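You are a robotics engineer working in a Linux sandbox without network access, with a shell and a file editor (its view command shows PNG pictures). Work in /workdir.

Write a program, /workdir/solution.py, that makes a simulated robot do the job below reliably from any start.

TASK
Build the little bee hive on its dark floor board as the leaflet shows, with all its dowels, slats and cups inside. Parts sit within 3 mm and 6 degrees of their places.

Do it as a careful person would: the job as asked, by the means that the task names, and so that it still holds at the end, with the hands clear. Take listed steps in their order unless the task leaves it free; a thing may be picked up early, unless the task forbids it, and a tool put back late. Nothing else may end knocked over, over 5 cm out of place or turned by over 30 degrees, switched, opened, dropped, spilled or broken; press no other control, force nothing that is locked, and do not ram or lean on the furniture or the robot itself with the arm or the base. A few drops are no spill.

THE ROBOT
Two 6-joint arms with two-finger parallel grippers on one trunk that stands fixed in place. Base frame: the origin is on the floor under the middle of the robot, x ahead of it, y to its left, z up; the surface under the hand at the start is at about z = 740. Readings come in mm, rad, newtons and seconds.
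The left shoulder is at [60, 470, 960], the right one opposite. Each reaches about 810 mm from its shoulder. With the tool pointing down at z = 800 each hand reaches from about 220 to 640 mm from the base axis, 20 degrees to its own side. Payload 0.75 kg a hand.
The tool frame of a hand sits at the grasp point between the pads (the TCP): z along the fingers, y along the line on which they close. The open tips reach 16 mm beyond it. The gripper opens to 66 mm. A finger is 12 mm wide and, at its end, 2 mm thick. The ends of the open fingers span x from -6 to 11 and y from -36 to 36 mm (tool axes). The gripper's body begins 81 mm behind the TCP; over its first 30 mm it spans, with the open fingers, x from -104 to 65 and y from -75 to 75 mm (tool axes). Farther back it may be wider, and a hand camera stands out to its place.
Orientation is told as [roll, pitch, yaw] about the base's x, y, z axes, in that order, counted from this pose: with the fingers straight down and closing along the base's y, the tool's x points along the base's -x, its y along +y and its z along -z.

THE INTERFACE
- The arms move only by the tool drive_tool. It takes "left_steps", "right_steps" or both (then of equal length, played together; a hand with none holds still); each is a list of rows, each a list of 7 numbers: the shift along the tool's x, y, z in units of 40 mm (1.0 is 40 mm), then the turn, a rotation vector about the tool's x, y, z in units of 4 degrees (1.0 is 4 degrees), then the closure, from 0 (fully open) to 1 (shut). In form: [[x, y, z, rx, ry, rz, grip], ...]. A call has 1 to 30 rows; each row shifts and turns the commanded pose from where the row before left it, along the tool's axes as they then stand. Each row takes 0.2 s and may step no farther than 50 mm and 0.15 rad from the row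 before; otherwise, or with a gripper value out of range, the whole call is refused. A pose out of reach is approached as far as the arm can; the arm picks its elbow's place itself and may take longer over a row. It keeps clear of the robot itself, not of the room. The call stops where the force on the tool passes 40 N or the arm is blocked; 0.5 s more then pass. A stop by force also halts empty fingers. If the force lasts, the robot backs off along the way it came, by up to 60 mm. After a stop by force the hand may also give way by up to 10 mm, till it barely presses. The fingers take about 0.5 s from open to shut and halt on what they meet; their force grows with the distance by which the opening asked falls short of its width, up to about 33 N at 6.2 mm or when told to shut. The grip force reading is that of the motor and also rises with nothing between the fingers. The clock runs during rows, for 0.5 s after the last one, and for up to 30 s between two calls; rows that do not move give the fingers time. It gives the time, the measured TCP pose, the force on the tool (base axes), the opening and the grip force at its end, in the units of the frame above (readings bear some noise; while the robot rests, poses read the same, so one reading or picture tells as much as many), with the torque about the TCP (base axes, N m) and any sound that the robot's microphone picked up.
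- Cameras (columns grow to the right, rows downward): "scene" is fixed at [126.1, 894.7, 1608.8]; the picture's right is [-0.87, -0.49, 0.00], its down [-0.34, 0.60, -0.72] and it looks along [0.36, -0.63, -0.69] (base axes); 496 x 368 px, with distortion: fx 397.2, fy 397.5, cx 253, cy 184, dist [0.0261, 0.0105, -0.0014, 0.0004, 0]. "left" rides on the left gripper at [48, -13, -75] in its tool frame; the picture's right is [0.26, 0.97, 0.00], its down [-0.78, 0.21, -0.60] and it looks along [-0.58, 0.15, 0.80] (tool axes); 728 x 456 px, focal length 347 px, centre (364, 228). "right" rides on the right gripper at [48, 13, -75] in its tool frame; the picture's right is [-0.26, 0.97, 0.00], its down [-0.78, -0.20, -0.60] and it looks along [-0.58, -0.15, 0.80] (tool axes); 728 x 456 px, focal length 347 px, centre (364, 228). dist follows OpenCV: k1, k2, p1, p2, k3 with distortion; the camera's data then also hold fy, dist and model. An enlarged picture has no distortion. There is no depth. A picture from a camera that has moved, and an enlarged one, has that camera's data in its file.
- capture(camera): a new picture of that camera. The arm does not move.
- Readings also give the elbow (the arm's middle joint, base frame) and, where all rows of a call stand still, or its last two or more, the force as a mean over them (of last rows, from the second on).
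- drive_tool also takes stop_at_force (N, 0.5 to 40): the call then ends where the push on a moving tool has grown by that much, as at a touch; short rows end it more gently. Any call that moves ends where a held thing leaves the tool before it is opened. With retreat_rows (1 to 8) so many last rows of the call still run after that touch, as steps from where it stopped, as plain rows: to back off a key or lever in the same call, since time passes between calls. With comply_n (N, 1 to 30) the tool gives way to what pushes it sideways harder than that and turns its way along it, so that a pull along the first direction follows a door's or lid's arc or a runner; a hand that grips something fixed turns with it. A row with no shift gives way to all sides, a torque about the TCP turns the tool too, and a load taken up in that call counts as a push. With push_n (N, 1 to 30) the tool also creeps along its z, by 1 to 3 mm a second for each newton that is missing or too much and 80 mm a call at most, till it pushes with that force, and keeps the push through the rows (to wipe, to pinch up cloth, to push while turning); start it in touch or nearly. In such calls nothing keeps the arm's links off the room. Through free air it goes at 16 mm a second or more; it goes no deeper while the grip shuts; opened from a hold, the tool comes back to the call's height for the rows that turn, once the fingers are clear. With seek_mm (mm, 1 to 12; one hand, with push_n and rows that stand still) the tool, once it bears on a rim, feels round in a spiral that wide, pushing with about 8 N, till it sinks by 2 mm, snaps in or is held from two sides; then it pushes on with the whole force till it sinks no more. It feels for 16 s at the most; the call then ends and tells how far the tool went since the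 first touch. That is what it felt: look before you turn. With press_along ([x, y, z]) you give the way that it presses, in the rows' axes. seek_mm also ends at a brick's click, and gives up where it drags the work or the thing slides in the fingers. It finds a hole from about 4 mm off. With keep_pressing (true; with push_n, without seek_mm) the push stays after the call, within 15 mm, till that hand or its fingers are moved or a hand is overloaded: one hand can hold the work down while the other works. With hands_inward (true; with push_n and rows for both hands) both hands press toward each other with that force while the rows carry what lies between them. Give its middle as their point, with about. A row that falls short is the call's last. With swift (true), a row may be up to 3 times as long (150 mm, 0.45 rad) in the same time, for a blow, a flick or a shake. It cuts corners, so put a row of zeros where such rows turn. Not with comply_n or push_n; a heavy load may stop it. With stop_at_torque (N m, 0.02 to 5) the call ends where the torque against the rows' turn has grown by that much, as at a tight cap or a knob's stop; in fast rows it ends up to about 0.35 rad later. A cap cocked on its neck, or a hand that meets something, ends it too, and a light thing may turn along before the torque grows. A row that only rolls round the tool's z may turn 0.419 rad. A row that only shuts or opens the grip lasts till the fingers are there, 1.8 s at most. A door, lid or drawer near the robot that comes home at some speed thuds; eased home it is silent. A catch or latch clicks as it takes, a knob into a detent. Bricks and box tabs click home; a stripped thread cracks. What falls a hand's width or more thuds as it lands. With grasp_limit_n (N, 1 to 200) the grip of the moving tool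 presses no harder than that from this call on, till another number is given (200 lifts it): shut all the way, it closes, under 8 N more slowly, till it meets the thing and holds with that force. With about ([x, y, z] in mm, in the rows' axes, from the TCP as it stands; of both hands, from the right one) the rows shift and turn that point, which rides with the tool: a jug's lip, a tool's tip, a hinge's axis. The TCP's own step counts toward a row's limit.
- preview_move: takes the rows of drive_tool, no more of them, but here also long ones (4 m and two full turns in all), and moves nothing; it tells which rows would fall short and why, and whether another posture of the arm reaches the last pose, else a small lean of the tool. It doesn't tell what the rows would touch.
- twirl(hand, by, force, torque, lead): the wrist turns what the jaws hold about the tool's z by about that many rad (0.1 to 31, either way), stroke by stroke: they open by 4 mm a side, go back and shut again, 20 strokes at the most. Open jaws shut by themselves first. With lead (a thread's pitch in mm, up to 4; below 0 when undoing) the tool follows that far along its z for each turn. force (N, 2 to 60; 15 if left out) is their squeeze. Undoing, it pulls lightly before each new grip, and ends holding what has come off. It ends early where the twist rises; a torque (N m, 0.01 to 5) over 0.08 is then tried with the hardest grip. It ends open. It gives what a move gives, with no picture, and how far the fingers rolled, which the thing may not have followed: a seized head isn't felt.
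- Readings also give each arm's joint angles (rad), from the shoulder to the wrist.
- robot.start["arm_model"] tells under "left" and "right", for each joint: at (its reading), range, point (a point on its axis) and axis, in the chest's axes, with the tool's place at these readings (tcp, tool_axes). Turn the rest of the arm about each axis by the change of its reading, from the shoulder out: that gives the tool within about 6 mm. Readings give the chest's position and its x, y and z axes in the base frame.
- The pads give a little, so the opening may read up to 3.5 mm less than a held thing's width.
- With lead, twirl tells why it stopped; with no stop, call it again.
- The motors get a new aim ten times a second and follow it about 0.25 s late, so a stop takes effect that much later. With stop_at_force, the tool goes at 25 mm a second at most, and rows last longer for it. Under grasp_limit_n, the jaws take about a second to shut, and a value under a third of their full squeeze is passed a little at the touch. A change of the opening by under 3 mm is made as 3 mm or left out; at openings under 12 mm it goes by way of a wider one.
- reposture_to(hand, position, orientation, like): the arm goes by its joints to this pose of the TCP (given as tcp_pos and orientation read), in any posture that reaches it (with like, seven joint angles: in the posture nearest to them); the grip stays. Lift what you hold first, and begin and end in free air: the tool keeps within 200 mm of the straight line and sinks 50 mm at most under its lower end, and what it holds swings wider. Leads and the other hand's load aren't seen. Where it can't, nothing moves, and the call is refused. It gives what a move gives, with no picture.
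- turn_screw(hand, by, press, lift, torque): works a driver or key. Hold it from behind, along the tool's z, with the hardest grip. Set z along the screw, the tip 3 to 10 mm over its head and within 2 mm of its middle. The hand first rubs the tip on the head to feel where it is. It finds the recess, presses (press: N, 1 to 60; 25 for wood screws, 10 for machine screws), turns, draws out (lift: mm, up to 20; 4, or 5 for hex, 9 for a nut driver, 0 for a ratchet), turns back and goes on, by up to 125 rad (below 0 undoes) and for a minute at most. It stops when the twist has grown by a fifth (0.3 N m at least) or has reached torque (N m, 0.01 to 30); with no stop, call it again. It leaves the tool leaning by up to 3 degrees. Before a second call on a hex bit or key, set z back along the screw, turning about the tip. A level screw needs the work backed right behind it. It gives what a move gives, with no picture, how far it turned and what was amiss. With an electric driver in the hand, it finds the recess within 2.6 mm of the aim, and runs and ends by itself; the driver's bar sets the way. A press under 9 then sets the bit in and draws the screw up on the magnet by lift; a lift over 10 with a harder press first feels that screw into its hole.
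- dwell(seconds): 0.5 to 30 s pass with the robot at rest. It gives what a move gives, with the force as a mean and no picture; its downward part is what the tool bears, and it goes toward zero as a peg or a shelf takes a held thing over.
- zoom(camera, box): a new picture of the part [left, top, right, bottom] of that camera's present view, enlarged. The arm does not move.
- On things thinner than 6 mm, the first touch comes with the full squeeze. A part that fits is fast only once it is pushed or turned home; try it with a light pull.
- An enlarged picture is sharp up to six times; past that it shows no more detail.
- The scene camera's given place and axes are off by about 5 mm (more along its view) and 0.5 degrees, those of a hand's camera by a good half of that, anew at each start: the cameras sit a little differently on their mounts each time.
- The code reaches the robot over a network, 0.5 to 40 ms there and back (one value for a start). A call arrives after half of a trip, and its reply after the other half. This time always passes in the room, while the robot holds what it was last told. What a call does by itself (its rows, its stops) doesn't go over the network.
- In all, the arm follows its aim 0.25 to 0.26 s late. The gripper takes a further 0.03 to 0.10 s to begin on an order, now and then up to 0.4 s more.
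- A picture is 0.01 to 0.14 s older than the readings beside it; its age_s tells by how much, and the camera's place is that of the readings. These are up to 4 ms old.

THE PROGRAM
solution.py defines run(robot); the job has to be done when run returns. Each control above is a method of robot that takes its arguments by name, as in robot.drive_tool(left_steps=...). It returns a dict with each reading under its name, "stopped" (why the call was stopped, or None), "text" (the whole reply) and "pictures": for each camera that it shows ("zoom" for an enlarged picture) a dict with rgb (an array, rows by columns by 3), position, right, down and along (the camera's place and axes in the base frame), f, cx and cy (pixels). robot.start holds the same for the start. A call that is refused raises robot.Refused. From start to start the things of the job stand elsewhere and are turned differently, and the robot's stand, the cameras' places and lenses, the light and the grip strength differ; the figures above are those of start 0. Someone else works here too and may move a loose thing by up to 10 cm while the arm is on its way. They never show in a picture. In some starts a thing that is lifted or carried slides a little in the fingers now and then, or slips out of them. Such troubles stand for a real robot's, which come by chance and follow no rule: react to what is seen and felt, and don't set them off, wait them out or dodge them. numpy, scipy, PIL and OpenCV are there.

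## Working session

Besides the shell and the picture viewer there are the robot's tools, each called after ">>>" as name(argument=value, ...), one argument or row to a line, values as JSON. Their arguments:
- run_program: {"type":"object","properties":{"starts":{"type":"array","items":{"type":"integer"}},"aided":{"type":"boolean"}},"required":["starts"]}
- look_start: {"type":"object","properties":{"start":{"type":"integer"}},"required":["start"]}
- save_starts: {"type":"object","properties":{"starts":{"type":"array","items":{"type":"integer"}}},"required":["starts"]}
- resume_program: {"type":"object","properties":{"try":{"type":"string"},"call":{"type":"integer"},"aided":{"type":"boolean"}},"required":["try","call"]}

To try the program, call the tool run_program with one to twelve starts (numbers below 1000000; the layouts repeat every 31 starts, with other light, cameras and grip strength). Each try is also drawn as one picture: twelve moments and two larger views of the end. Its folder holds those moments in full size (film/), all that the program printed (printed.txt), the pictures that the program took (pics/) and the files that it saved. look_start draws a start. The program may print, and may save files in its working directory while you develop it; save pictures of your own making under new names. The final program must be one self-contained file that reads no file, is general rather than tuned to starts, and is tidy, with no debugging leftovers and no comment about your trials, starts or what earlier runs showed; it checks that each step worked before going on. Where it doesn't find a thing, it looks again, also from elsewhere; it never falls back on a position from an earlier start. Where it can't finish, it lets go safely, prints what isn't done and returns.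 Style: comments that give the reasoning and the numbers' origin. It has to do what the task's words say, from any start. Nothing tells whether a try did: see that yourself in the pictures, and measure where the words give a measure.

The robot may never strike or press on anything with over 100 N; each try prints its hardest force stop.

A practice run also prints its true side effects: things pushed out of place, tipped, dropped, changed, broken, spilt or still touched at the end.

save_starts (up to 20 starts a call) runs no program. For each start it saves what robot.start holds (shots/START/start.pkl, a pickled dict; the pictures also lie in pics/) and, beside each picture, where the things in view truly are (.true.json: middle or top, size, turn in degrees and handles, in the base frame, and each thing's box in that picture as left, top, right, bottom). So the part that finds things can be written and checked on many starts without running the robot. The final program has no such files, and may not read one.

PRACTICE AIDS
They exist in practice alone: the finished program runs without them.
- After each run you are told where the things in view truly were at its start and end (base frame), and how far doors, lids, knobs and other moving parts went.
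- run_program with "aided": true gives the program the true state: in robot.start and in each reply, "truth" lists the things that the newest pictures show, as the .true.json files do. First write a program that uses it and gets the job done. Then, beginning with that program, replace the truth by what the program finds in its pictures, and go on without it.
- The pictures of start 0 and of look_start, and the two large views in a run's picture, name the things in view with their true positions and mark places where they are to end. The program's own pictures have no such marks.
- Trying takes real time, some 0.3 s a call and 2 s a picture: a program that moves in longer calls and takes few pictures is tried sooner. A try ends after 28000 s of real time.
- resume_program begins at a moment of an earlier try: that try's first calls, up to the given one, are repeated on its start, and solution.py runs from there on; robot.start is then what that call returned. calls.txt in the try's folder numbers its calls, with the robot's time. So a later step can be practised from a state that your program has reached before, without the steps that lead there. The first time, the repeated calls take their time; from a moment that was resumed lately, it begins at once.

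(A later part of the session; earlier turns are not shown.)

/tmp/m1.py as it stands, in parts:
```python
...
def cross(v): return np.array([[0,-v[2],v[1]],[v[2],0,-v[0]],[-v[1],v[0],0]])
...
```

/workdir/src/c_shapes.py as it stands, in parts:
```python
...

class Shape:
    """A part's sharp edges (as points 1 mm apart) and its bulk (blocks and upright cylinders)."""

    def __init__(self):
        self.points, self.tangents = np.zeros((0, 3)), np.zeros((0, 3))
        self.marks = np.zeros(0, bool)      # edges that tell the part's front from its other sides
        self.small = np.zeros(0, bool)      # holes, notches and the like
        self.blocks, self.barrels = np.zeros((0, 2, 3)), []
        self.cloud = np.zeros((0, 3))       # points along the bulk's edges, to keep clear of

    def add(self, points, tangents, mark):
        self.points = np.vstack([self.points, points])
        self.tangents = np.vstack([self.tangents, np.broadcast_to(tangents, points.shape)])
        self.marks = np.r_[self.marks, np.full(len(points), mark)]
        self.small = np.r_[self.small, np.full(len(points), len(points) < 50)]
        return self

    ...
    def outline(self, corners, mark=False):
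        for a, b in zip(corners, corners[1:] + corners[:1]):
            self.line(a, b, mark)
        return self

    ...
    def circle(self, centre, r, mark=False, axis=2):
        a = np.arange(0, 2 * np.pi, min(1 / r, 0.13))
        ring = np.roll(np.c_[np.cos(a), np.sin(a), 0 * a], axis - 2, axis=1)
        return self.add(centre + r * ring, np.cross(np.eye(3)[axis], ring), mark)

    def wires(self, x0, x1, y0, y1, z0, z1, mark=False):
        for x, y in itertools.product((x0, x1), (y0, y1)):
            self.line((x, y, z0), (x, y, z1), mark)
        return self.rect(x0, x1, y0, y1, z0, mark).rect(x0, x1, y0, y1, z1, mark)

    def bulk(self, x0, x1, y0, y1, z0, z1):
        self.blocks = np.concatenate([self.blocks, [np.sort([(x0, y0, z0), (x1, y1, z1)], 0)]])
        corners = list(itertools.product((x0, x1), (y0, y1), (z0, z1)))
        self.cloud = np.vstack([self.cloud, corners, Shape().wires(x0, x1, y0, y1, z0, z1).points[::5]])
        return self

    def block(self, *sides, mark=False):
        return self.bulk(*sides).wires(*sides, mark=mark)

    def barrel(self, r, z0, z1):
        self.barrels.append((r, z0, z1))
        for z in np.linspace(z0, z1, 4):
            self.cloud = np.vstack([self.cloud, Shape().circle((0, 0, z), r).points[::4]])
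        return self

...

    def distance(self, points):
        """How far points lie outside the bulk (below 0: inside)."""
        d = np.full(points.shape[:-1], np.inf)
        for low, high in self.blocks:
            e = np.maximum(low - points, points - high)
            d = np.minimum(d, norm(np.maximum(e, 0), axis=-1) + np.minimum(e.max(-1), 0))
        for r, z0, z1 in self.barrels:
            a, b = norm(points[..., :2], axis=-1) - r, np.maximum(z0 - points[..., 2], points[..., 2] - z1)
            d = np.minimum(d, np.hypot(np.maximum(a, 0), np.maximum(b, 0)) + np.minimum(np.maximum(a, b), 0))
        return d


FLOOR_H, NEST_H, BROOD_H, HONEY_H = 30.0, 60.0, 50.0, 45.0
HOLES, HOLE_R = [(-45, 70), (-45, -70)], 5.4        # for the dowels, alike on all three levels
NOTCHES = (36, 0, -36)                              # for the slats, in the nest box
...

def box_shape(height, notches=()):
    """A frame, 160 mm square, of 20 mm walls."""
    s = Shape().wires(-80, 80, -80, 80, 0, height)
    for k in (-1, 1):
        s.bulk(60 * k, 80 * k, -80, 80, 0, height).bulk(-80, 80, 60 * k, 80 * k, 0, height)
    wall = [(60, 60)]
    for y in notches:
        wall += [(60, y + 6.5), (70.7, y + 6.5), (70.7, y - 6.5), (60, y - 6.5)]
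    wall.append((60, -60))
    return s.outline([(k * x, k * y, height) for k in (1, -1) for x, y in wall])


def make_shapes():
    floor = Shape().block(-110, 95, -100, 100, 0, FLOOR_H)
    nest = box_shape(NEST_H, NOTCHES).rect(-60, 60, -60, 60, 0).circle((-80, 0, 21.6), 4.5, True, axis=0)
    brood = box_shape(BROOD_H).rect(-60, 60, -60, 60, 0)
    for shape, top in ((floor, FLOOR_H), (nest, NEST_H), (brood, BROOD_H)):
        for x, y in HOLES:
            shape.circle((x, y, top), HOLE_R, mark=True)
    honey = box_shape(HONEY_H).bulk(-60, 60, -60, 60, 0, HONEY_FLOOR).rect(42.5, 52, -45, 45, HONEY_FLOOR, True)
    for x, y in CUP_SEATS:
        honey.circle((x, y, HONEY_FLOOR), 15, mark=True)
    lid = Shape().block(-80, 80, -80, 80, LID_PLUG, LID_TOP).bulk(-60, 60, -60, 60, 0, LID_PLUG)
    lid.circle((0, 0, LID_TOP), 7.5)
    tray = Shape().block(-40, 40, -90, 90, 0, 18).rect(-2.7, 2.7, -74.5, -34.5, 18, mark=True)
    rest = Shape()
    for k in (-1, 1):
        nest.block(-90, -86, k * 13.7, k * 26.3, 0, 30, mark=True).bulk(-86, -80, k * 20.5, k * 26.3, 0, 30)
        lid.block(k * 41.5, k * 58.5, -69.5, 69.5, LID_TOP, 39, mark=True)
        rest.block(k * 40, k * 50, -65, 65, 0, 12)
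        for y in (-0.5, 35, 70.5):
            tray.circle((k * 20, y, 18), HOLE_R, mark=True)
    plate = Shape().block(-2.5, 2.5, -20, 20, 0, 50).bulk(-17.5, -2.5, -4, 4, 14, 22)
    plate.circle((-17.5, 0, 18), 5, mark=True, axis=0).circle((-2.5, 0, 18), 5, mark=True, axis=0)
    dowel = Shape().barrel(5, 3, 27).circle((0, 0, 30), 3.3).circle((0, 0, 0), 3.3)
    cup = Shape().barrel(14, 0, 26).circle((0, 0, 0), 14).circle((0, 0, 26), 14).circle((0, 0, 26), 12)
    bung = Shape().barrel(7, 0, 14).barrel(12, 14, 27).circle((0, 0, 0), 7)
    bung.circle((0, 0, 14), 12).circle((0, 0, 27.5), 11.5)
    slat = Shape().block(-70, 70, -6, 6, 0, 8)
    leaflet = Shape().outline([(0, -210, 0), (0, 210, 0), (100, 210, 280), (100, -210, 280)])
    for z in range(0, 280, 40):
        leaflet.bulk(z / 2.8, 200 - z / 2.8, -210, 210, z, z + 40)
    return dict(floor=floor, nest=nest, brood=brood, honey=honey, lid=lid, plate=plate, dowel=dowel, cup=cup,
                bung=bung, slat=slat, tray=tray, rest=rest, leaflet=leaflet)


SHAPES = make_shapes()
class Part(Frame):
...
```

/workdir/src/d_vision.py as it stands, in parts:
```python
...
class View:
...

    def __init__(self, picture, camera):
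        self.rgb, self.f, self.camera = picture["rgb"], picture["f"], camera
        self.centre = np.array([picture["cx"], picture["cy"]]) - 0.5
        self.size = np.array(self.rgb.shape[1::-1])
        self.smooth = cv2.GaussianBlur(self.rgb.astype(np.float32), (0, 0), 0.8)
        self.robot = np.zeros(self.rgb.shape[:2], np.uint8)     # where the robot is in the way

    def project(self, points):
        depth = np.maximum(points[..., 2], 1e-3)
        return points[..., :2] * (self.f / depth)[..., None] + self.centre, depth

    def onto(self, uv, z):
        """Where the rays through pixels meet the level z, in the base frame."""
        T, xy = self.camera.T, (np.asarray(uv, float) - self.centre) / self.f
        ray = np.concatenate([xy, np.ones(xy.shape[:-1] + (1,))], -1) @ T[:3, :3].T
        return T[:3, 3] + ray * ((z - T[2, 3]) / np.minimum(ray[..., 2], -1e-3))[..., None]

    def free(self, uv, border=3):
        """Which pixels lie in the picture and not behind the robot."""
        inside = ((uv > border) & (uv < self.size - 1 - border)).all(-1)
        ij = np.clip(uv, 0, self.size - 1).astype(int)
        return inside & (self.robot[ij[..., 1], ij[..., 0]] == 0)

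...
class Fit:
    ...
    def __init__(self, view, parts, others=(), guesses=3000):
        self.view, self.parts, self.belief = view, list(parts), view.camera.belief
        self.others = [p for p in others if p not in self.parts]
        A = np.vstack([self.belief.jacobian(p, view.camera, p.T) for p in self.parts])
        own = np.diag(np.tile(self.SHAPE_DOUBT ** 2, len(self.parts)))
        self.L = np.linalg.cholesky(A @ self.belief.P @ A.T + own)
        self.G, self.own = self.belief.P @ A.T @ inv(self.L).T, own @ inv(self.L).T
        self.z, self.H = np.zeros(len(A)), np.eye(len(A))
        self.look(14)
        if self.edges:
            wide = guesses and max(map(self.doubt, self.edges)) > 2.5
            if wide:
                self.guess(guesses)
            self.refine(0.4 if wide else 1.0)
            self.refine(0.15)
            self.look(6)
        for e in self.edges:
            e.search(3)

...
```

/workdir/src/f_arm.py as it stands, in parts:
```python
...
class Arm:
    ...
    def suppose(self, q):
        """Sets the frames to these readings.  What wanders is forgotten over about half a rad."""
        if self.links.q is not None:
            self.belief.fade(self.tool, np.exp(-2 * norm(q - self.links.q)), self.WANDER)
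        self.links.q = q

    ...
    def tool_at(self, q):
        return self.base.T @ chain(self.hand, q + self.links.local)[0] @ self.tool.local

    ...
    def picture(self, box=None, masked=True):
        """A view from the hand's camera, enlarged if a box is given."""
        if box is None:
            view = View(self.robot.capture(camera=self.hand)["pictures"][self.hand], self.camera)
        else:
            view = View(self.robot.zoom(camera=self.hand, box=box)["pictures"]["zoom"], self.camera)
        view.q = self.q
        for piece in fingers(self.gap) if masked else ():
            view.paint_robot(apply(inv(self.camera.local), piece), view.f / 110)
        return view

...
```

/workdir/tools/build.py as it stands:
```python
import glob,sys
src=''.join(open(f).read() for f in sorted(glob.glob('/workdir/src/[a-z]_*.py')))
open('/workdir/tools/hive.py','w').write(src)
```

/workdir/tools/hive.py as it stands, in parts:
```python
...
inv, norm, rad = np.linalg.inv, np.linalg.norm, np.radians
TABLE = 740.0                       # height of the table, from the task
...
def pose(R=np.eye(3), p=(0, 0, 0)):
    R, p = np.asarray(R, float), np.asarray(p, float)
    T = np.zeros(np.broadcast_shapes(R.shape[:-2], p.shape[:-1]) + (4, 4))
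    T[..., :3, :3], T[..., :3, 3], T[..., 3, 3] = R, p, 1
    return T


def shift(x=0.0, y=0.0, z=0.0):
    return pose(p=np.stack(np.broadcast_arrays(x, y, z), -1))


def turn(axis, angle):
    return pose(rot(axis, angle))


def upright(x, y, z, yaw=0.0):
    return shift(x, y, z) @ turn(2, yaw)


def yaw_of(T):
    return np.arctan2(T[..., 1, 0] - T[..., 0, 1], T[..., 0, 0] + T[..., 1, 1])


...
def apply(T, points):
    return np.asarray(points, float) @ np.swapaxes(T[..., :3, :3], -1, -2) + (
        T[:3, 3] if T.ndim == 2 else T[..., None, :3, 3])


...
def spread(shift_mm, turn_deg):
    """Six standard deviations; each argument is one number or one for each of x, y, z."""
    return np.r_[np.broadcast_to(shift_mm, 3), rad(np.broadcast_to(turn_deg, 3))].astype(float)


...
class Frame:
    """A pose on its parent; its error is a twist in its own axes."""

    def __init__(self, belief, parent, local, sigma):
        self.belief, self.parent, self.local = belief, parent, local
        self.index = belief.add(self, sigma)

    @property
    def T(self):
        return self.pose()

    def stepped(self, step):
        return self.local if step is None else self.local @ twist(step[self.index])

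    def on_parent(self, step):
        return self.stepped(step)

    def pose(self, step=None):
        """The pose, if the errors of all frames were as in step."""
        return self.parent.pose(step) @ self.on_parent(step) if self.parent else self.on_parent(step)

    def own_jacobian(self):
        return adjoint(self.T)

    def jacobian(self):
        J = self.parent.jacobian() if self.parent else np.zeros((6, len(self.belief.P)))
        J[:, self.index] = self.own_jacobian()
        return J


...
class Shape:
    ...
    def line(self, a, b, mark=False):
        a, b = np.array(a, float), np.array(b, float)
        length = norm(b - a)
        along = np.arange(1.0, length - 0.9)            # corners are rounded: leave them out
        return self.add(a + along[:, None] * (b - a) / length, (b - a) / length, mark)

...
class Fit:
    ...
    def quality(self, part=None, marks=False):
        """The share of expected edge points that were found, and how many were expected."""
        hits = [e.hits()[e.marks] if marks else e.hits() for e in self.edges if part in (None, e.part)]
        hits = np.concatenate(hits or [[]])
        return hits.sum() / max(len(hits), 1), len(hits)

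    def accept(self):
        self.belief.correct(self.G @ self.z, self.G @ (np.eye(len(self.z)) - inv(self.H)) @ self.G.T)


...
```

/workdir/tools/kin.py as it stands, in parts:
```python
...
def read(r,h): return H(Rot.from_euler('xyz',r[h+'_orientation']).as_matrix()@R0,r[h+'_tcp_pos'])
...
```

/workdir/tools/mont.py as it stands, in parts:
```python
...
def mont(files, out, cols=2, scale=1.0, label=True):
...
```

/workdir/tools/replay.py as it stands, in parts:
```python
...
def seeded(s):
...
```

```bash
cd /workdir; python3 - <<'E'
import re
s=open('src/c_shapes.py').read()
head_old=s[s.index('class Shape:'):s.index('    def add(self')]
head_new='''# Colours as log(red / green), log(blue / green) and log brightness, each less that of the grey
# table: the mean and the spread that they show in pictures.
PAINTS = dict(
    wood=((0.26, -0.30, 0.0), (0.07, 0.06, 0.35)), dark=((0.28, -0.20, -0.18), (0.06, 0.07, 0.35)),
    pale=((0.12, -0.24, 0.15), (0.06, 0.07, 0.35)), bamboo=((0.0, -0.37, 0.2), (0.08, 0.12, 0.35)),
    blue=((-0.5, 0.47, -0.4), (0.2, 0.17, 0.6)), yellow=((0.15, -1.05, -0.25), (0.1, 0.35, 0.6)),
    white=((-0.02, 0.04, 0.1), (0.06, 0.06, 0.4)), green=((-0.57, -0.34, -0.25), (0.15, 0.15, 0.6)),
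    red=((0.9, -0.11, -0.55), (0.22, 0.15, 0.6)), orange=((0.5, -0.9, -0.55), (0.15, 0.33, 0.7)),
    brown=((0.33, -0.11, -0.5), (0.07, 0.07, 0.35)), paper=((-0.02, 0.04, 0.5), (0.06, 0.06, 0.2)))


def grid(x0, x1, y0, y1, z0, z1, pitch):
    """Points that fill a block, a face or a line, at most pitch apart."""
    axes = [np.linspace(a, b, int(np.ceil(abs(b - a) / pitch)) + 1) for a, b in ((x0, x1), (y0, y1), (z0, z1))]
    return np.stack(np.meshgrid(*axes), -1).reshape(-1, 3)


def square(x, y, z, pitch):
    """Points on the level outline of a rectangle that reaches x and y from the middle."""
    return np.vstack([grid(*sides, z, z, pitch) for k in (-1, 1)
                      for sides in ((-x, x, k * y, k * y), (k * x, k * x, -y, y))])


def ring(r, z, count):
    a = np.arange(count) * 2 * np.pi / count
    return np.c_[r * np.cos(a), r * np.sin(a), z + 0 * a]


class Shape:
    """A part's sharp edges (as points 1 mm apart), its colours and its bulk (blocks and barrels)."""

    def __init__(self):
        self.points, self.tangents = np.zeros((0, 3)), np.zeros((0, 3))
        self.marks = np.zeros(0, bool)      # edges that tell the part's front from its other sides
        self.small = np.zeros(0, bool)      # holes, notches and the like
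        self.blocks, self.barrels = np.zeros((0, 2, 3)), []
        self.pieces = []                    # the corners of each block and barrel
        self.cloud = np.zeros((0, 3))       # points all over the underside
        self.skin = []                      # paint, points, their normal or None, weight

    def paint(self, name, points, normal=None, weight=1.0):
        """Points of this colour; with a weight below 0, points beside the part that aren't."""
        self.skin.append((name, points, normal, weight))
        return self

'''
s=s.replace(head_old,head_new)
s=s.replace('''        a = np.arange(0, 2 * np.pi, min(1 / r, 0.13))
        ring = np.roll(np.c_[np.cos(a), np.sin(a), 0 * a], axis - 2, axis=1)
        return self.add(centre + r * ring, np.cross(np.eye(3)[axis], ring), mark)''','''        out = np.roll(ring(1, 0, max(int(2 * np.pi * r), 48)), axis - 2, axis=1)
        return self.add(centre + r * out, np.cross(np.eye(3)[axis], out), mark)''')
s=s.replace('''        corners = list(itertools.product((x0, x1), (y0, y1), (z0, z1)))
        self.cloud = np.vstack([self.cloud, corners, Shape().wires(x0, x1, y0, y1, z0, z1).points[::5]])
''','''        self.pieces.append(grid(x0, x1, y0, y1, z0, z1, 1000))
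        self.cloud = np.vstack([self.cloud, grid(x0, x1, y0, y1, z0, z0, 12)])
''')
s=s.replace('''        for z in np.linspace(z0, z1, 4):
            self.cloud = np.vstack([self.cloud, Shape().circle((0, 0, z), r).points[::4]])
''','''        self.pieces.append(np.vstack([ring(r, z0, 12), ring(r, z1, 12)]))
        self.cloud = np.vstack([self.cloud, ring(r, z0, 8)])
''')
a=s.index('    def distance(self'); b=s.index('FLOOR_H, NEST_H')
s=s[:a].rstrip()+'\n\n\n'+s[b:]
s=s.replace('''def box_shape(height, notches=()):
    """A frame, 160 mm square, of 20 mm walls."""
    s = Shape().wires(-80, 80, -80, 80, 0, height)
    for k in (-1, 1):
        s.bulk(60 * k, 80 * k, -80, 80, 0, height).bulk(-80, 80, 60 * k, 80 * k, 0, height)
''','''def box_shape(height, colour, notches=()):
    """A frame, 160 mm square, of 20 mm walls."""
    s = Shape().wires(-80, 80, -80, 80, 0, height)
    s.paint("wood", square(73, 73, height, 18)).paint("wood", square(88, 88, height, 22), weight=-0.6)
    for k in (-1, 1):
        s.bulk(60 * k, 80 * k, -80, 80, 0, height).bulk(-80, 80, 60 * k, 80 * k, 0, height)
        s.paint(colour, grid(80 * k, 80 * k, -66, 66, 12, height - 12, 40), (k, 0, 0), 0.5)
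        s.paint(colour, grid(-66, 66, 80 * k, 80 * k, 12, height - 12, 40), (0, k, 0), 0.5)
''')
s=s.replace('box_shape(NEST_H, NOTCHES)','box_shape(NEST_H, "blue", NOTCHES)').replace('box_shape(BROOD_H)','box_shape(BROOD_H, "yellow")').replace('box_shape(HONEY_H)','box_shape(HONEY_H, "white")')
s=s.replace('rest.block(k * 40, k * 50, -65, 65, 0, 12)','rest.block(k * 40, k * 50, -60, 60, 0, 12)')
a=s.index('    bung = Shape()'); b=s.index('    return dict(floor')
s=s[:a]+'''    bung = Shape().barrel(7, 0, 14).barrel(12, 15, 26).circle((0, 0, 0), 7)
    bung.circle((0, 0, 15), 11.8).circle((0, 0, 27), 11.3)
    slat = Shape().block(-70, 70, -6, 6, 0, 8)
    leaflet = Shape().outline([(0, -218, 0), (0, 218, 0), (142, 218, 265), (142, -218, 265)])
    for x in range(0, 142, 8):
        leaflet.bulk(x, 200, -218, 218, x * 265 / 142, (x + 8) * 265 / 142)
    for shape, colour, inside, beside in (
            (floor, "dark", grid(-102, 87, -92, 92, 30, 30, 32), square(112, 110, 15, 28) - [7.5, 0, 0]),
            (lid, "green", grid(-72, 72, -72, 72, 22, 22, 25), square(92, 92, 14, 24)),
            (tray, "pale", grid(-33, 33, -83, 83, 18, 18, 24), square(50, 100, 9, 20)),
            (rest, "wood", np.vstack([grid(x, x, -55, 55, 12, 12, 6) for x in (-45, 45)]), square(57, 67, 6, 20)),
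            (leaflet, "paper", np.vstack([grid(x, x, -208, 208, x * 1.87, x * 1.87, 20) for x in (3, 138)]),
             np.vstack([grid(-12, -12, -208, 208, 0, 0, 20), grid(150, 150, -208, 208, 280, 280, 20)])),
            (slat, "bamboo", grid(-65, 65, 0, 0, 7, 7, 10), square(80, 15, 4, 20)),
            (plate, "red", grid(0, 0, -15, 15, 6, 44, 10), square(0, 27, 25, 54)),
            (cup, "orange", np.vstack([ring(10, 10, 6), ring(10, 22, 6)]), ring(28, 13, 8)),
            (bung, "brown", np.vstack([ring(7, 18, 6), ring(7, 26, 6)]), ring(22, 20, 8)),
            (dowel, "pale", grid(0, 0, 0, 0, 5, 27, 4), ring(12, 20, 8))):
        shape.paint(colour, inside).paint(colour, beside, weight=-0.7)
'''+s[b:]
open('src/c_shapes.py','w').write(s)

s=open('src/d_vision.py').read()
s=s.replace('''    def __init__(self, picture, camera):
        self.rgb, self.f, self.camera = picture["rgb"], picture["f"], camera
''','''    def __init__(self, picture, arm):
        self.rgb, self.f, self.arm, self.camera, self.q = picture["rgb"], picture["f"], arm, arm.camera, arm.q
''')
s=s.replace('''    def project(self, points):''','''    @property
    def T(self):
        """Where the camera was."""
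        return self.arm.tool_at(self.q) @ self.camera.local

    def project(self, points):''')
s=s.replace("T, xy = self.camera.T, (np","T, xy = self.T, (np")
s=s.replace('''        self.others = [p for p in others if p not in self.parts]
''','''        self.others = [p for p in others if p not in self.parts]
        view.arm.suppose(view.q)
''')
open('src/d_vision.py','w').write(s)
s=open('src/f_arm.py').read()
s=s.replace('["pictures"][self.hand], self.camera)','["pictures"][self.hand], self)').replace('["zoom"], self.camera)\n        view.q = self.q','["zoom"], self)')
open('src/f_arm.py','w').write(s)
E
cat > src/e_hunt.py <<'E'

# ---------------------------------------------------------------------------------------------
# Finding: colours tell roughly where a part is, and its edges must then bear that out
# ---------------------------------------------------------------------------------------------

def tint(rgb):
    red, green, blue = np.moveaxis(np.log(rgb + 3), -1, 0)
    return np.stack([red - green, blue - green, (red + green + blue) / 3], -1)


class Palette:
    """Tells how much places in a view look like a paint.  The known parts hide what is behind them."""

    def __init__(self, view, known, rng):
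        self.view, self.back = view, inv(view.T)
        self.depth = np.full(view.robot.shape, 1200, np.uint16)
        pieces = [apply(self.back @ part.T, piece) for part in known for piece in part.shape.pieces]
        for piece in sorted(pieces, key=lambda p: -p[:, 2].mean()):
            if piece[:, 2].min() > 20:
                hull = cv2.convexHull(view.project(piece)[0].astype(np.int32))
                cv2.fillConvexPoly(self.depth, hull, int(piece[:, 2].mean()))
        self.pixels = rng.uniform(0, view.size - 1, (12000, 2))
        self.pixels = self.pixels[view.free(self.pixels)]
        # The table is the commonest warm grey; measuring against it takes out the camera's cast.
        tints, self.table = tint(self.at(view.smooth, self.pixels)), np.array([0.13, -0.18, 0])
        for width in (0.12, 0.06, 0.04):
            grey = norm((tints - self.table)[:, :2], axis=1) < width
            if grey.sum() > 50:
                self.table = np.r_[np.median(tints[grey, :2], 0), np.percentile(tints[grey, 2], 65)]

    def at(self, image, uv):
        ij = np.clip(uv + 0.5, 0, self.view.size - 1).astype(int)
        return image[ij[..., 1], ij[..., 0]]

    def likeness(self, paint, uv):
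        mean, width = PAINTS[paint]
        miss2 = (((tint(self.at(self.view.smooth, uv)) - self.table - mean) / width) ** 2).sum(-1)
        return 1 / (1 + (miss2 / 5) ** 2)

    def guesses(self, shape, stances, count, rng):
        """Poses in these stances that put a point of the part's main colour on a pixel of it."""
        paint, points = shape.skin[0][:2]
        uv = self.pixels[self.likeness(paint, self.pixels) > 0.5]
        if not len(uv):
            return np.zeros((0, 4, 4))
        count = min(count, 20 * len(uv))
        T = turn(2, rng.uniform(0, 2 * np.pi, count)) @ rng.choice(stances, count)
        point = apply(T, rng.choice(points, count)[:, None])[:, 0]
        T[:, :2, 3] += (self.view.onto(rng.choice(uv, count), point[:, 2]) - point)[:, :2]
        return T

    def score(self, shape, T):
        """Up to about 1 for poses at which the colours fit, and 0 for those out of view."""
        T, total = (self.back @ T).astype(np.float32), 0
        for paint, points, normal, weight in shape.skin:
            points = apply(T, points)
            uv, depth = self.view.project(points)
            shown = self.view.free(uv) & (depth > 50) & (depth < self.at(self.depth, uv))
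            if normal:
                shown &= (points * (T[:, None, :3, :3] @ normal)).sum(-1) < -0.15 * depth
            like = np.zeros(shown.shape)
            like[shown] = self.likeness(paint, uv[shown]) - (0.3 if weight > 0 else 0)
            total = total + weight / 0.7 * like.mean(1)
        return total


def candidates(shape, stances, palettes, allowed, count, rng):
    """Up to count poses, apart from one another, at which the colours fit best: score and pose."""
    def score(T):
        return np.where(allowed(T), sum(p.score(shape, T) for p in palettes), -1)

    T = np.concatenate([p.guesses(shape, stances, 6000 // len(palettes), rng) for p in palettes])
    T = T[allowed(T)]
    corners = np.vstack(shape.pieces)
    size, scores, found = np.ptp(corners[:, :2], axis=0).min(), score(T), []
    while len(found) < count and len(T) and scores.max() > 0.15:
        best = T[np.argmax(scores)]
        for step in (0.06, 0.03, 0.015):
            x, y, yaw = rng.normal(0, 1, (3, 40)) * [[step * (size + 40)], [step * (size + 40)], [2 * step]]
            near = shift(x, y) @ pose(p=best[:3, 3]) @ turn(2, yaw) @ pose(best[:3, :3])
            near[0] = best
            tried = score(near)
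            best = near[np.argmax(tried)]
        found.append((tried.max(), best))
        keep = norm(T[:, :2, 3] - best[:2, 3], axis=1) > 0.25 * size + 12
        keep[np.argmax(scores)] = False
        T, scores = T[keep], scores[keep]
    return sorted(found, key=lambda entry: -entry[0])
E
python3 tools/build.py
sed -i 's/v=a.picture(k.get(.box.)); v.arm=a;/v=a.picture(k.get("box"));/' tools/replay.py
cat > /tmp/h.py <<'E'
import sys; sys.path.insert(0,'/workdir/tools')
from replay import *
rng=np.random.default_rng(0)
for s in map(int,sys.argv[1:]):
    B,arms,views,parts=seeded(s); known=[]
    def allowed(T): return (T[:,0,3]>200)&(T[:,0,3]<900)&(np.abs(T[:,1,3]-100)<800)
    for kind in ('lid','brood','nest','honey','floor','tray','leaflet','slat','rest','plate','cup','bung','dowel'):
        t=time.time(); pal=[Palette(v,known,rng) for v in views]; t1=time.time()-t
        n=dict(dowel=6,slat=3,cup=2).get(kind,1)
        c=candidates(SHAPES[kind],[shift(0,0,TABLE+12*(kind=='slat'))],pal,allowed,n+3,rng)
        tr=[p for p in parts if p.kind==kind]
        def err(T):
            if not tr: return T[:2,3].round(),round(np.degrees(yaw_of(T)))
            p=min(tr,key=lambda p:norm(p.T[:2,3]-T[:2,3])); return round(norm(p.T[:2,3]-T[:2,3])),round((np.degrees(yaw_of(T)-yaw_of(p.T))+45)%90-45)
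        print(s,kind,'%.1f %.1fs'%(t1,time.time()-t),' '.join('%.1f:%s/%s'%(sc,*err(T)) for sc,T in c))
        known+=tr or [Part(B,kind,None,c[0][1],spread(1,1))]
E
python3 /tmp/h.py 4 0
```

```text
4 lid 0.1 1.4s 6.2:4/-1 5.1:15/0 4.5:30/-4 3.7:20/-5
4 brood 0.1 1.8s 11.9:1/2 5.2:685/44 4.1:36/-1 4.0:46/-2
4 nest 0.1 1.7s 13.1:3/0 5.0:17/-2 3.0:35/2 2.0:252/-41
4 honey 0.1 1.7s 15.3:2/0 8.1:63/-1 6.4:30/0 6.3:113/-5
4 floor 0.1 1.0s 5.6:10/-2 4.2:25/-12 3.9:19/-25 3.2:27/-41
4 tray 0.1 0.7s 6.4:3/0 4.7:30/0 4.7:17/-1 2.0:65/6
4 leaflet 0.1 1.0s 2.0:[769. 384.]/-6 1.2:[750. 184.]/-4 0.8:[698. 112.]/81
4 slat 0.1 0.6s 5.7:1/0 5.7:5/-1 5.1:4/-1 5.0:15/0 4.7:15/2 4.6:16/-1
4 rest 0.1 0.9s 1.9:[ 772. -219.]/-164 1.6:[502.  10.]/-92 1.4:[539. -66.]/-6 1.3:[503. -67.]/91
4 plate 0.1 0.3s 5.6:2/0 1.9:12/-40 1.6:13/9
4 cup 0.1 0.4s 5.5:4/-2 3.2:5/-15 1.9:347/34 1.7:339/13 1.3:334/-20
4 bung 0.1 0.4s 4.8:[395. 299.]/-47 2.0:[447.  52.]/113 1.9:[514.  -0.]/116 1.8:[512. -61.]/111
4 dowel 0.1 0.4s 5.1:3/-24 4.8:4/-32 4.4:234/32 4.3:2/11 4.0:233/-36 4.0:204/29 4.0:3/40 3.9:202/-17 3.7:274/-14
0 lid 0.1 1.4s 7.2:4/-1 5.1:15/1 4.7:15/4 4.6:26/3
0 brood 0.1 1.8s 10.1:1/1 3.7:39/-4 2.9:33/-3 2.5:72/3
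0 nest 0.1 1.7s 12.6:1/0 3.6:30/1 1.1:219/40 0.5:98/-1
0 honey 0.1 1.7s 12.2:3/0 5.8:40/0 3.4:64/-2 2.4:52/-4
0 floor 0.1 1.0s 5.2:11/0 3.5:7/20 3.1:26/13 2.7:33/-29
0 tray 0.1 0.5s 1.5:5/2
0 leaflet 0.1 0.9s Traceback (most recent call last):
  File "/tmp/h.py", line 16, in <module>
    known+=tr or [Part(B,kind,None,c[0][1],spread(1,1))]
                                   ~^^^
IndexError: list index out of range
```

```bash
cd /workdir; cat > /tmp/r.py <<'E'
import sys; sys.path.insert(0,'/workdir/tools')
from replay import *
B,arms,views,parts=seeded(4)
L=Part(B,'leaflet',None,upright(762,302,740,rad(-5.3)),spread([4,4,0],[0,0,1]))
for k in (2,7,3,6):
    f=Fit(views[k],[L],parts); print(f.quality()); 
    if f.quality()[0]>.4: f.accept()
print(L.T[:3,3],np.degrees(yaw_of(L.T)))
ims=[]
for k in (2,7):
    v=views[k]; y,x=np.meshgrid(np.arange(240,-240,-.5),np.arange(150,-8,-.25))
    uv,d=v.project(apply(inv(v.T)@L.T,np.stack([x,y,x*265/142],-1))); im=cv2.remap(v.rgb[:,:,::-1].copy(),uv.astype(np.float32),None,cv2.INTER_CUBIC)
    for t in range(-220,221,40): c=(240-t)*2; cv2.line(im,(c,0),(c,640),(255,0,0)); cv2.putText(im,str(t),(c+2,18),0,.4,(255,0,0))
    for t in range(0,141,20): c=(150-t)*4; cv2.line(im,(0,c),(960,c),(255,0,0)); cv2.putText(im,str(t),(2,c-3),0,.4,(255,0,0))
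    ims.append(im)
B,arms,views,parts=seeded(0)
mont(ims+[views[k].rgb[:,:,::-1] for k in (6,7)],'view/a.png',2,.8)
E
python3 /tmp/r.py
```

```text
(np.float64(0.9777444337581996), 73)
(np.float64(0.7946231056204051), 61)
(np.float64(0.99169026614679), 32)
(np.float64(0.6159150286494027), 14)
[760.01 302.36 740.  ] -6.143962408609006
```

View /workdir/view/a.png

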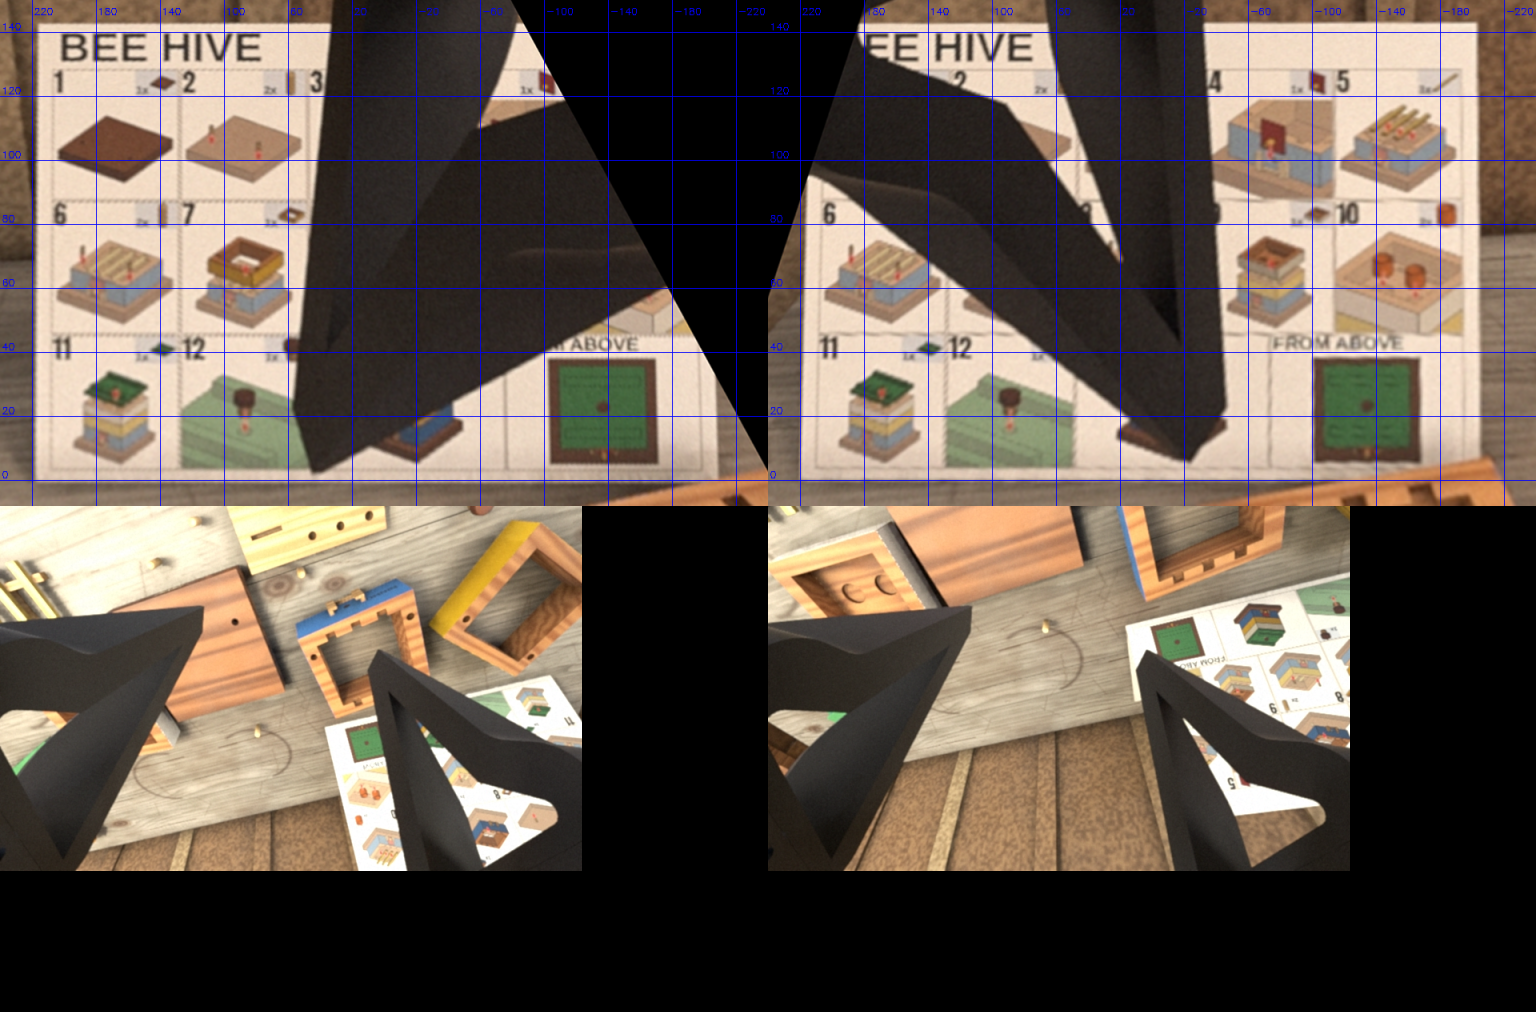

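```bash
cd /workdir; python3 - <<'E'
s=open('src/c_shapes.py').read()
a=s.index('    leaflet = Shape()'); b=s.index('    for shape, colour, inside')
s=s[:a]+'''    leaflet = Shape().outline([(0, -212.5, 0), (0, 212.5, 0), (142, 212.5, 265), (142, -212.5, 265)])
    for x in range(0, 142, 8):
        leaflet.bulk(x, 200, -212, 212, x * 1.87, (x + 8) * 1.87)
    for colour, sides in (("green", (14, 32, -160, -122)), ("paper", (3, 3, -205, 205)),
                          ("paper", (136, 136, -205, 40)), ("paper", (10, 130, 208, 208))):
        leaflet.paint(colour, grid(*sides, 0, 0, 14) @ [[1, 0, 1.87], [0, 1, 0], [0, 0, 0]], (-0.88, 0, 0.47))
'''+s[b:]
a=s.index('            (leaflet, "paper"'); b=s.index('            (slat, "bamboo"')
s=s[:a]+s[b:]
s=s.replace('paper=((-0.02, 0.04, 0.5), (0.06, 0.06, 0.2)))','paper=((-0.02, 0.04, 0.45), (0.06, 0.06, 0.2)))')
s=s.replace('(rest, "wood", np.vstack([grid(x, x, -55, 55, 12, 12, 6) for x in (-45, 45)]), square(57, 67, 6, 20)),','(rest, "wood", np.vstack([grid(x, x, -55, 55, 11, 11, 6) for x in (-45, 45)]), square(58, 68, 6, 20)),')
open('src/c_shapes.py','w').write(s)
s=open('src/e_hunt.py').read()
a=s.index('        self.depth = np.full'); b=s.index('        self.pixels = rng')
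s=s[:a]+'''        self.tops = np.zeros(view.robot.shape, np.uint16)       # the top of the known part in each pixel
        for piece in sorted(pieces_of(known), key=lambda piece: piece[:, 2].max()):
            uv, depth = view.project(apply(self.back, piece))
            if depth.min() > 20:
                cv2.fillConvexPoly(self.tops, cv2.convexHull(np.round(uv).astype(np.int32)), piece[:, 2].max() + 0.5)
'''+s[b:]
s=s.replace('''        miss2 = (((tint(self.at(self.view.smooth, uv)) - self.table - mean) / width) ** 2).sum(-1)
''','''        rgb = self.at(self.view.smooth, uv)
        width = width * (1 + 1.5 * (rgb[:, [0, 2, 2]] > 250))       # a clipped colour tells less
        miss2 = (((tint(rgb) - self.table - mean) / width) ** 2).sum(-1)
''')
s=s.replace('''        T, total = (self.back @ T).astype(np.float32), 0
        for paint, points, normal, weight in shape.skin:
            points = apply(T, points)
            uv, depth = self.view.project(points)
            shown = self.view.free(uv) & (depth > 50) & (depth < self.at(self.depth, uv))
            if normal:
                shown &= (points * (T[:, None, :3, :3] @ normal)).sum(-1) < -0.15 * depth
''','''        C, total = self.back @ T, 0
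        for paint, local, normal, weight in shape.skin:
            points, height = apply(C, local), T[:, 2, :3] @ local.T + T[:, 2, 3:]
            uv, depth = self.view.project(points)
            shown = self.view.free(uv) & (depth > 50) & (depth < 900) & (height > self.at(self.tops, uv))
            if normal:
                shown &= (points * (C[:, None, :3, :3] @ normal)).sum(-1) < -0.15 * depth
''')
a=s.index('def candidates(')
s=s[:a]+'''def candidates(shape, stances, palettes, allowed, count, rng):
    """Up to count poses, apart from one another, at which the colours fit best, with their scores."""
    def score(T):
        return np.where(allowed(T), sum(p.score(shape, T) for p in palettes), -1)

    T = np.concatenate([p.guesses(shape, stances, 1500 + 3000 // len(palettes), rng) for p in palettes])
    T = rng.permutation(T[allowed(T)])[:4000]
    size = np.ptp(np.vstack(shape.pieces)[:, :2], axis=0)
    scores, found = score(T), []
    while len(found) < count and len(T) and scores.max() > 0.15:
        best = T[np.argmax(scores)]
        for step in (1, 0.6, 0.3, 0.15):
            x, y, yaw = step * rng.normal(0, 1, (3, 40)) * np.r_[0.06 * size + 2.5, 0.12][:, None]
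            near = pose(p=best[:3, 3]) @ turn(2, yaw_of(best)) @ upright(x, y, 0, yaw - yaw_of(best)) @ pose(best[:3, :3])
            near[0] = best
            tried = score(near)
            best = near[np.argmax(tried)]
        found.append((tried.max(), best))
        keep = (np.abs(apply(inv(best), T[:, :3, 3])[:, :2]) > 0.3 * size + 12).any(1)
        keep[np.argmax(scores)] = False
        T, scores = T[keep], scores[keep]
    return sorted(found, key=lambda entry: -entry[0])
'''
s=s.replace('def tint(rgb):','''def pieces_of(parts):
    return [apply(T, piece) for part in parts for T in [part.T] for piece in part.shape.pieces]


def tint(rgb):''')
open('src/e_hunt.py','w').write(s)
E
python3 tools/build.py; sed -i 's/known+=tr or .*/known+=tr or [Part(B,kind,None,T,spread(1,1)) for _,T in c[:1]]/' /tmp/h.py; python3 /tmp/h.py 4 0 6 10 15| grep -v -e lid -e brood -e nest -e honey -e plate
```

```text
4 floor 0.1 1.2s 5.8:11/-1 4.4:17/16 4.3:23/16 3.9:37/-6
4 tray 0.1 0.9s 6.5:4/0 4.6:27/-1 4.2:51/1 1.3:76/-2
4 leaflet 0.1 1.2s 17.2:[760. 311.]/-7 13.1:[842. 290.]/-43 8.3:[ 582. -309.]/1 7.9:[ 507. -337.]/36
4 slat 0.1 0.8s 5.8:3/2 5.6:4/-1 5.2:6/0 4.0:372/-35 3.5:378/-18 3.3:391/-37
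4 rest 0.1 0.8s 
4 cup 0.1 0.5s 5.7:4/31 3.2:4/-10 1.5:439/0 1.4:420/-17 1.3:419/2
4 bung 0.1 0.4s 4.9:[394. 300.]/40 0.3:[ 742. -188.]/95
4 dowel 0.1 0.5s 5.1:3/-3 4.9:3/5 4.8:201/-22 4.8:232/16 4.5:234/18 4.3:2/30 4.2:203/-1 3.9:283/6 3.6:281/19
0 floor 0.1 1.2s 5.5:10/0 3.3:36/1 3.3:16/25 3.0:29/20
0 tray 0.1 0.9s 3.6:7/2 1.6:41/-4 1.2:73/-3 0.5:68/6
0 leaflet 0.1 1.2s 18.5:[732. 474.]/-2 13.0:[795. 468.]/-27 11.0:[831. 450.]/-47 7.1:[ 621. -163.]/16
0 slat 0.1 0.7s 3.8:357/1 3.7:380/-12 3.3:355/-6 3.3:5/1 3.3:379/23 2.9:375/5
0 rest 0.1 0.9s 0.8:[367. -82.]/178 0.6:[ 542. -700.]/157 0.6:[ 663. -698.]/23
0 cup 0.1 0.5s 4.1:5/-14 3.6:3/-38 1.4:410/-20 0.9:411/-7 0.7:431/-28
0 bung 0.1 0.4s 4.4:3/-16 1.2:1235/33
0 dowel 0.1 0.5s 4.2:3/-19 3.4:3/6 3.3:278/13 3.1:2/-21 3.0:247/23 2.6:240/-39 2.6:268/36 2.4:197/-42 2.1:170/5
6 floor 0.1 1.2s 5.3:6/0 2.8:44/43 1.5:872/12 1.0:879/-19
6 tray 0.1 1.0s 4.5:4/-1 3.5:30/-1 1.2:71/2 1.1:73/-3
6 leaflet 0.1 1.2s 18.5:[730. 463.]/-5 11.9:[808. 448.]/-35 7.9:[527. -35.]/-9 7.3:[869. 387.]/-75
6 slat 0.1 0.7s 4.4:3/-1 3.9:4/0 3.9:4/0 3.9:370/21 3.6:382/22 2.7:401/22
6 rest 0.1 0.9s 2.2:[ 522. -633.]/0 1.6:[ 441. -633.]/9 1.5:[ 812. -630.]/12 1.5:[ 597. -627.]/91
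6 cup 0.1 0.5s 3.7:3/-25 2.9:4/-4 2.4:443/-19 2.0:409/5 1.0:492/4
6 bung 0.1 0.4s 3.5:[307. 252.]/145 1.4:[ 420. -693.]/38 0.7:[ 659. -582.]/68
6 dowel 0.1 0.5s 5.4:0/34 4.3:2/6 4.2:2/28 3.7:158/-16 3.5:127/43 3.3:3/-6 3.2:1/-19 2.8:1/37 2.8:190/9
10 floor 0.1 1.2s 4.6:14/0 3.1:16/5 2.6:73/-2 0.6:820/32
10 tray 0.1 1.0s 5.9:6/-2 3.3:48/-1 2.4:67/1 1.2:69/4
10 leaflet 0.1 1.2s 10.5:[855. 394.]/-3 9.1:[ 500. -309.]/35 8.9:[ 534. -253.]/42 7.0:[ 705. -214.]/-34
10 slat 0.1 0.7s 7.2:6/1 6.8:2/4 6.2:6/1 5.2:34/2 4.1:46/0 3.3:365/-11
10 rest 0.1 0.8s 
10 cup 0.1 0.4s 4.3:5/-31 4.2:3/-2 1.1:451/23
10 bung 0.1 0.4s 5.3:[485. 470.]/-165
10 dowel 0.1 0.5s 4.5:2/1 4.5:2/9 4.2:202/-31 4.0:177/10 3.9:155/41 3.7:4/-23 3.7:4/-17 3.4:229/17 3.3:1/-27
15 floor 0.1 1.2s 5.8:7/1 3.8:42/4 3.6:28/-44 3.5:40/0
15 tray 0.1 0.9s 6.4:4/0 4.1:51/2 2.0:74/-6 1.6:74/0
15 leaflet 0.1 1.2s 18.1:[776. 318.]/6 12.3:[878. 308.]/-34 8.7:[713. 282.]/36 6.5:[ 451. -351.]/20
15 slat 0.1 0.6s 5.1:5/0 5.1:4/3 5.0:6/0 5.0:407/-6 4.6:392/-8 4.2:414/-9
15 rest 0.1 0.7s 1.9:[ 412. -278.]/7
15 cup 0.1 0.4s 4.1:3/11 3.2:5/27 1.4:417/-24 1.0:422/-15 1.0:450/14
15 bung 0.1 0.4s 5.1:[351. 317.]/-44 0.4:[ 640. -359.]/112 0.3:[784. 295.]/-88
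15 dowel 0.1 0.5s 4.9:1/24 4.5:4/-23 4.4:2/20 4.2:3/22 4.0:3/12 3.8:147/14 3.5:231/21 3.1:2/-25 2.8:177/25
```

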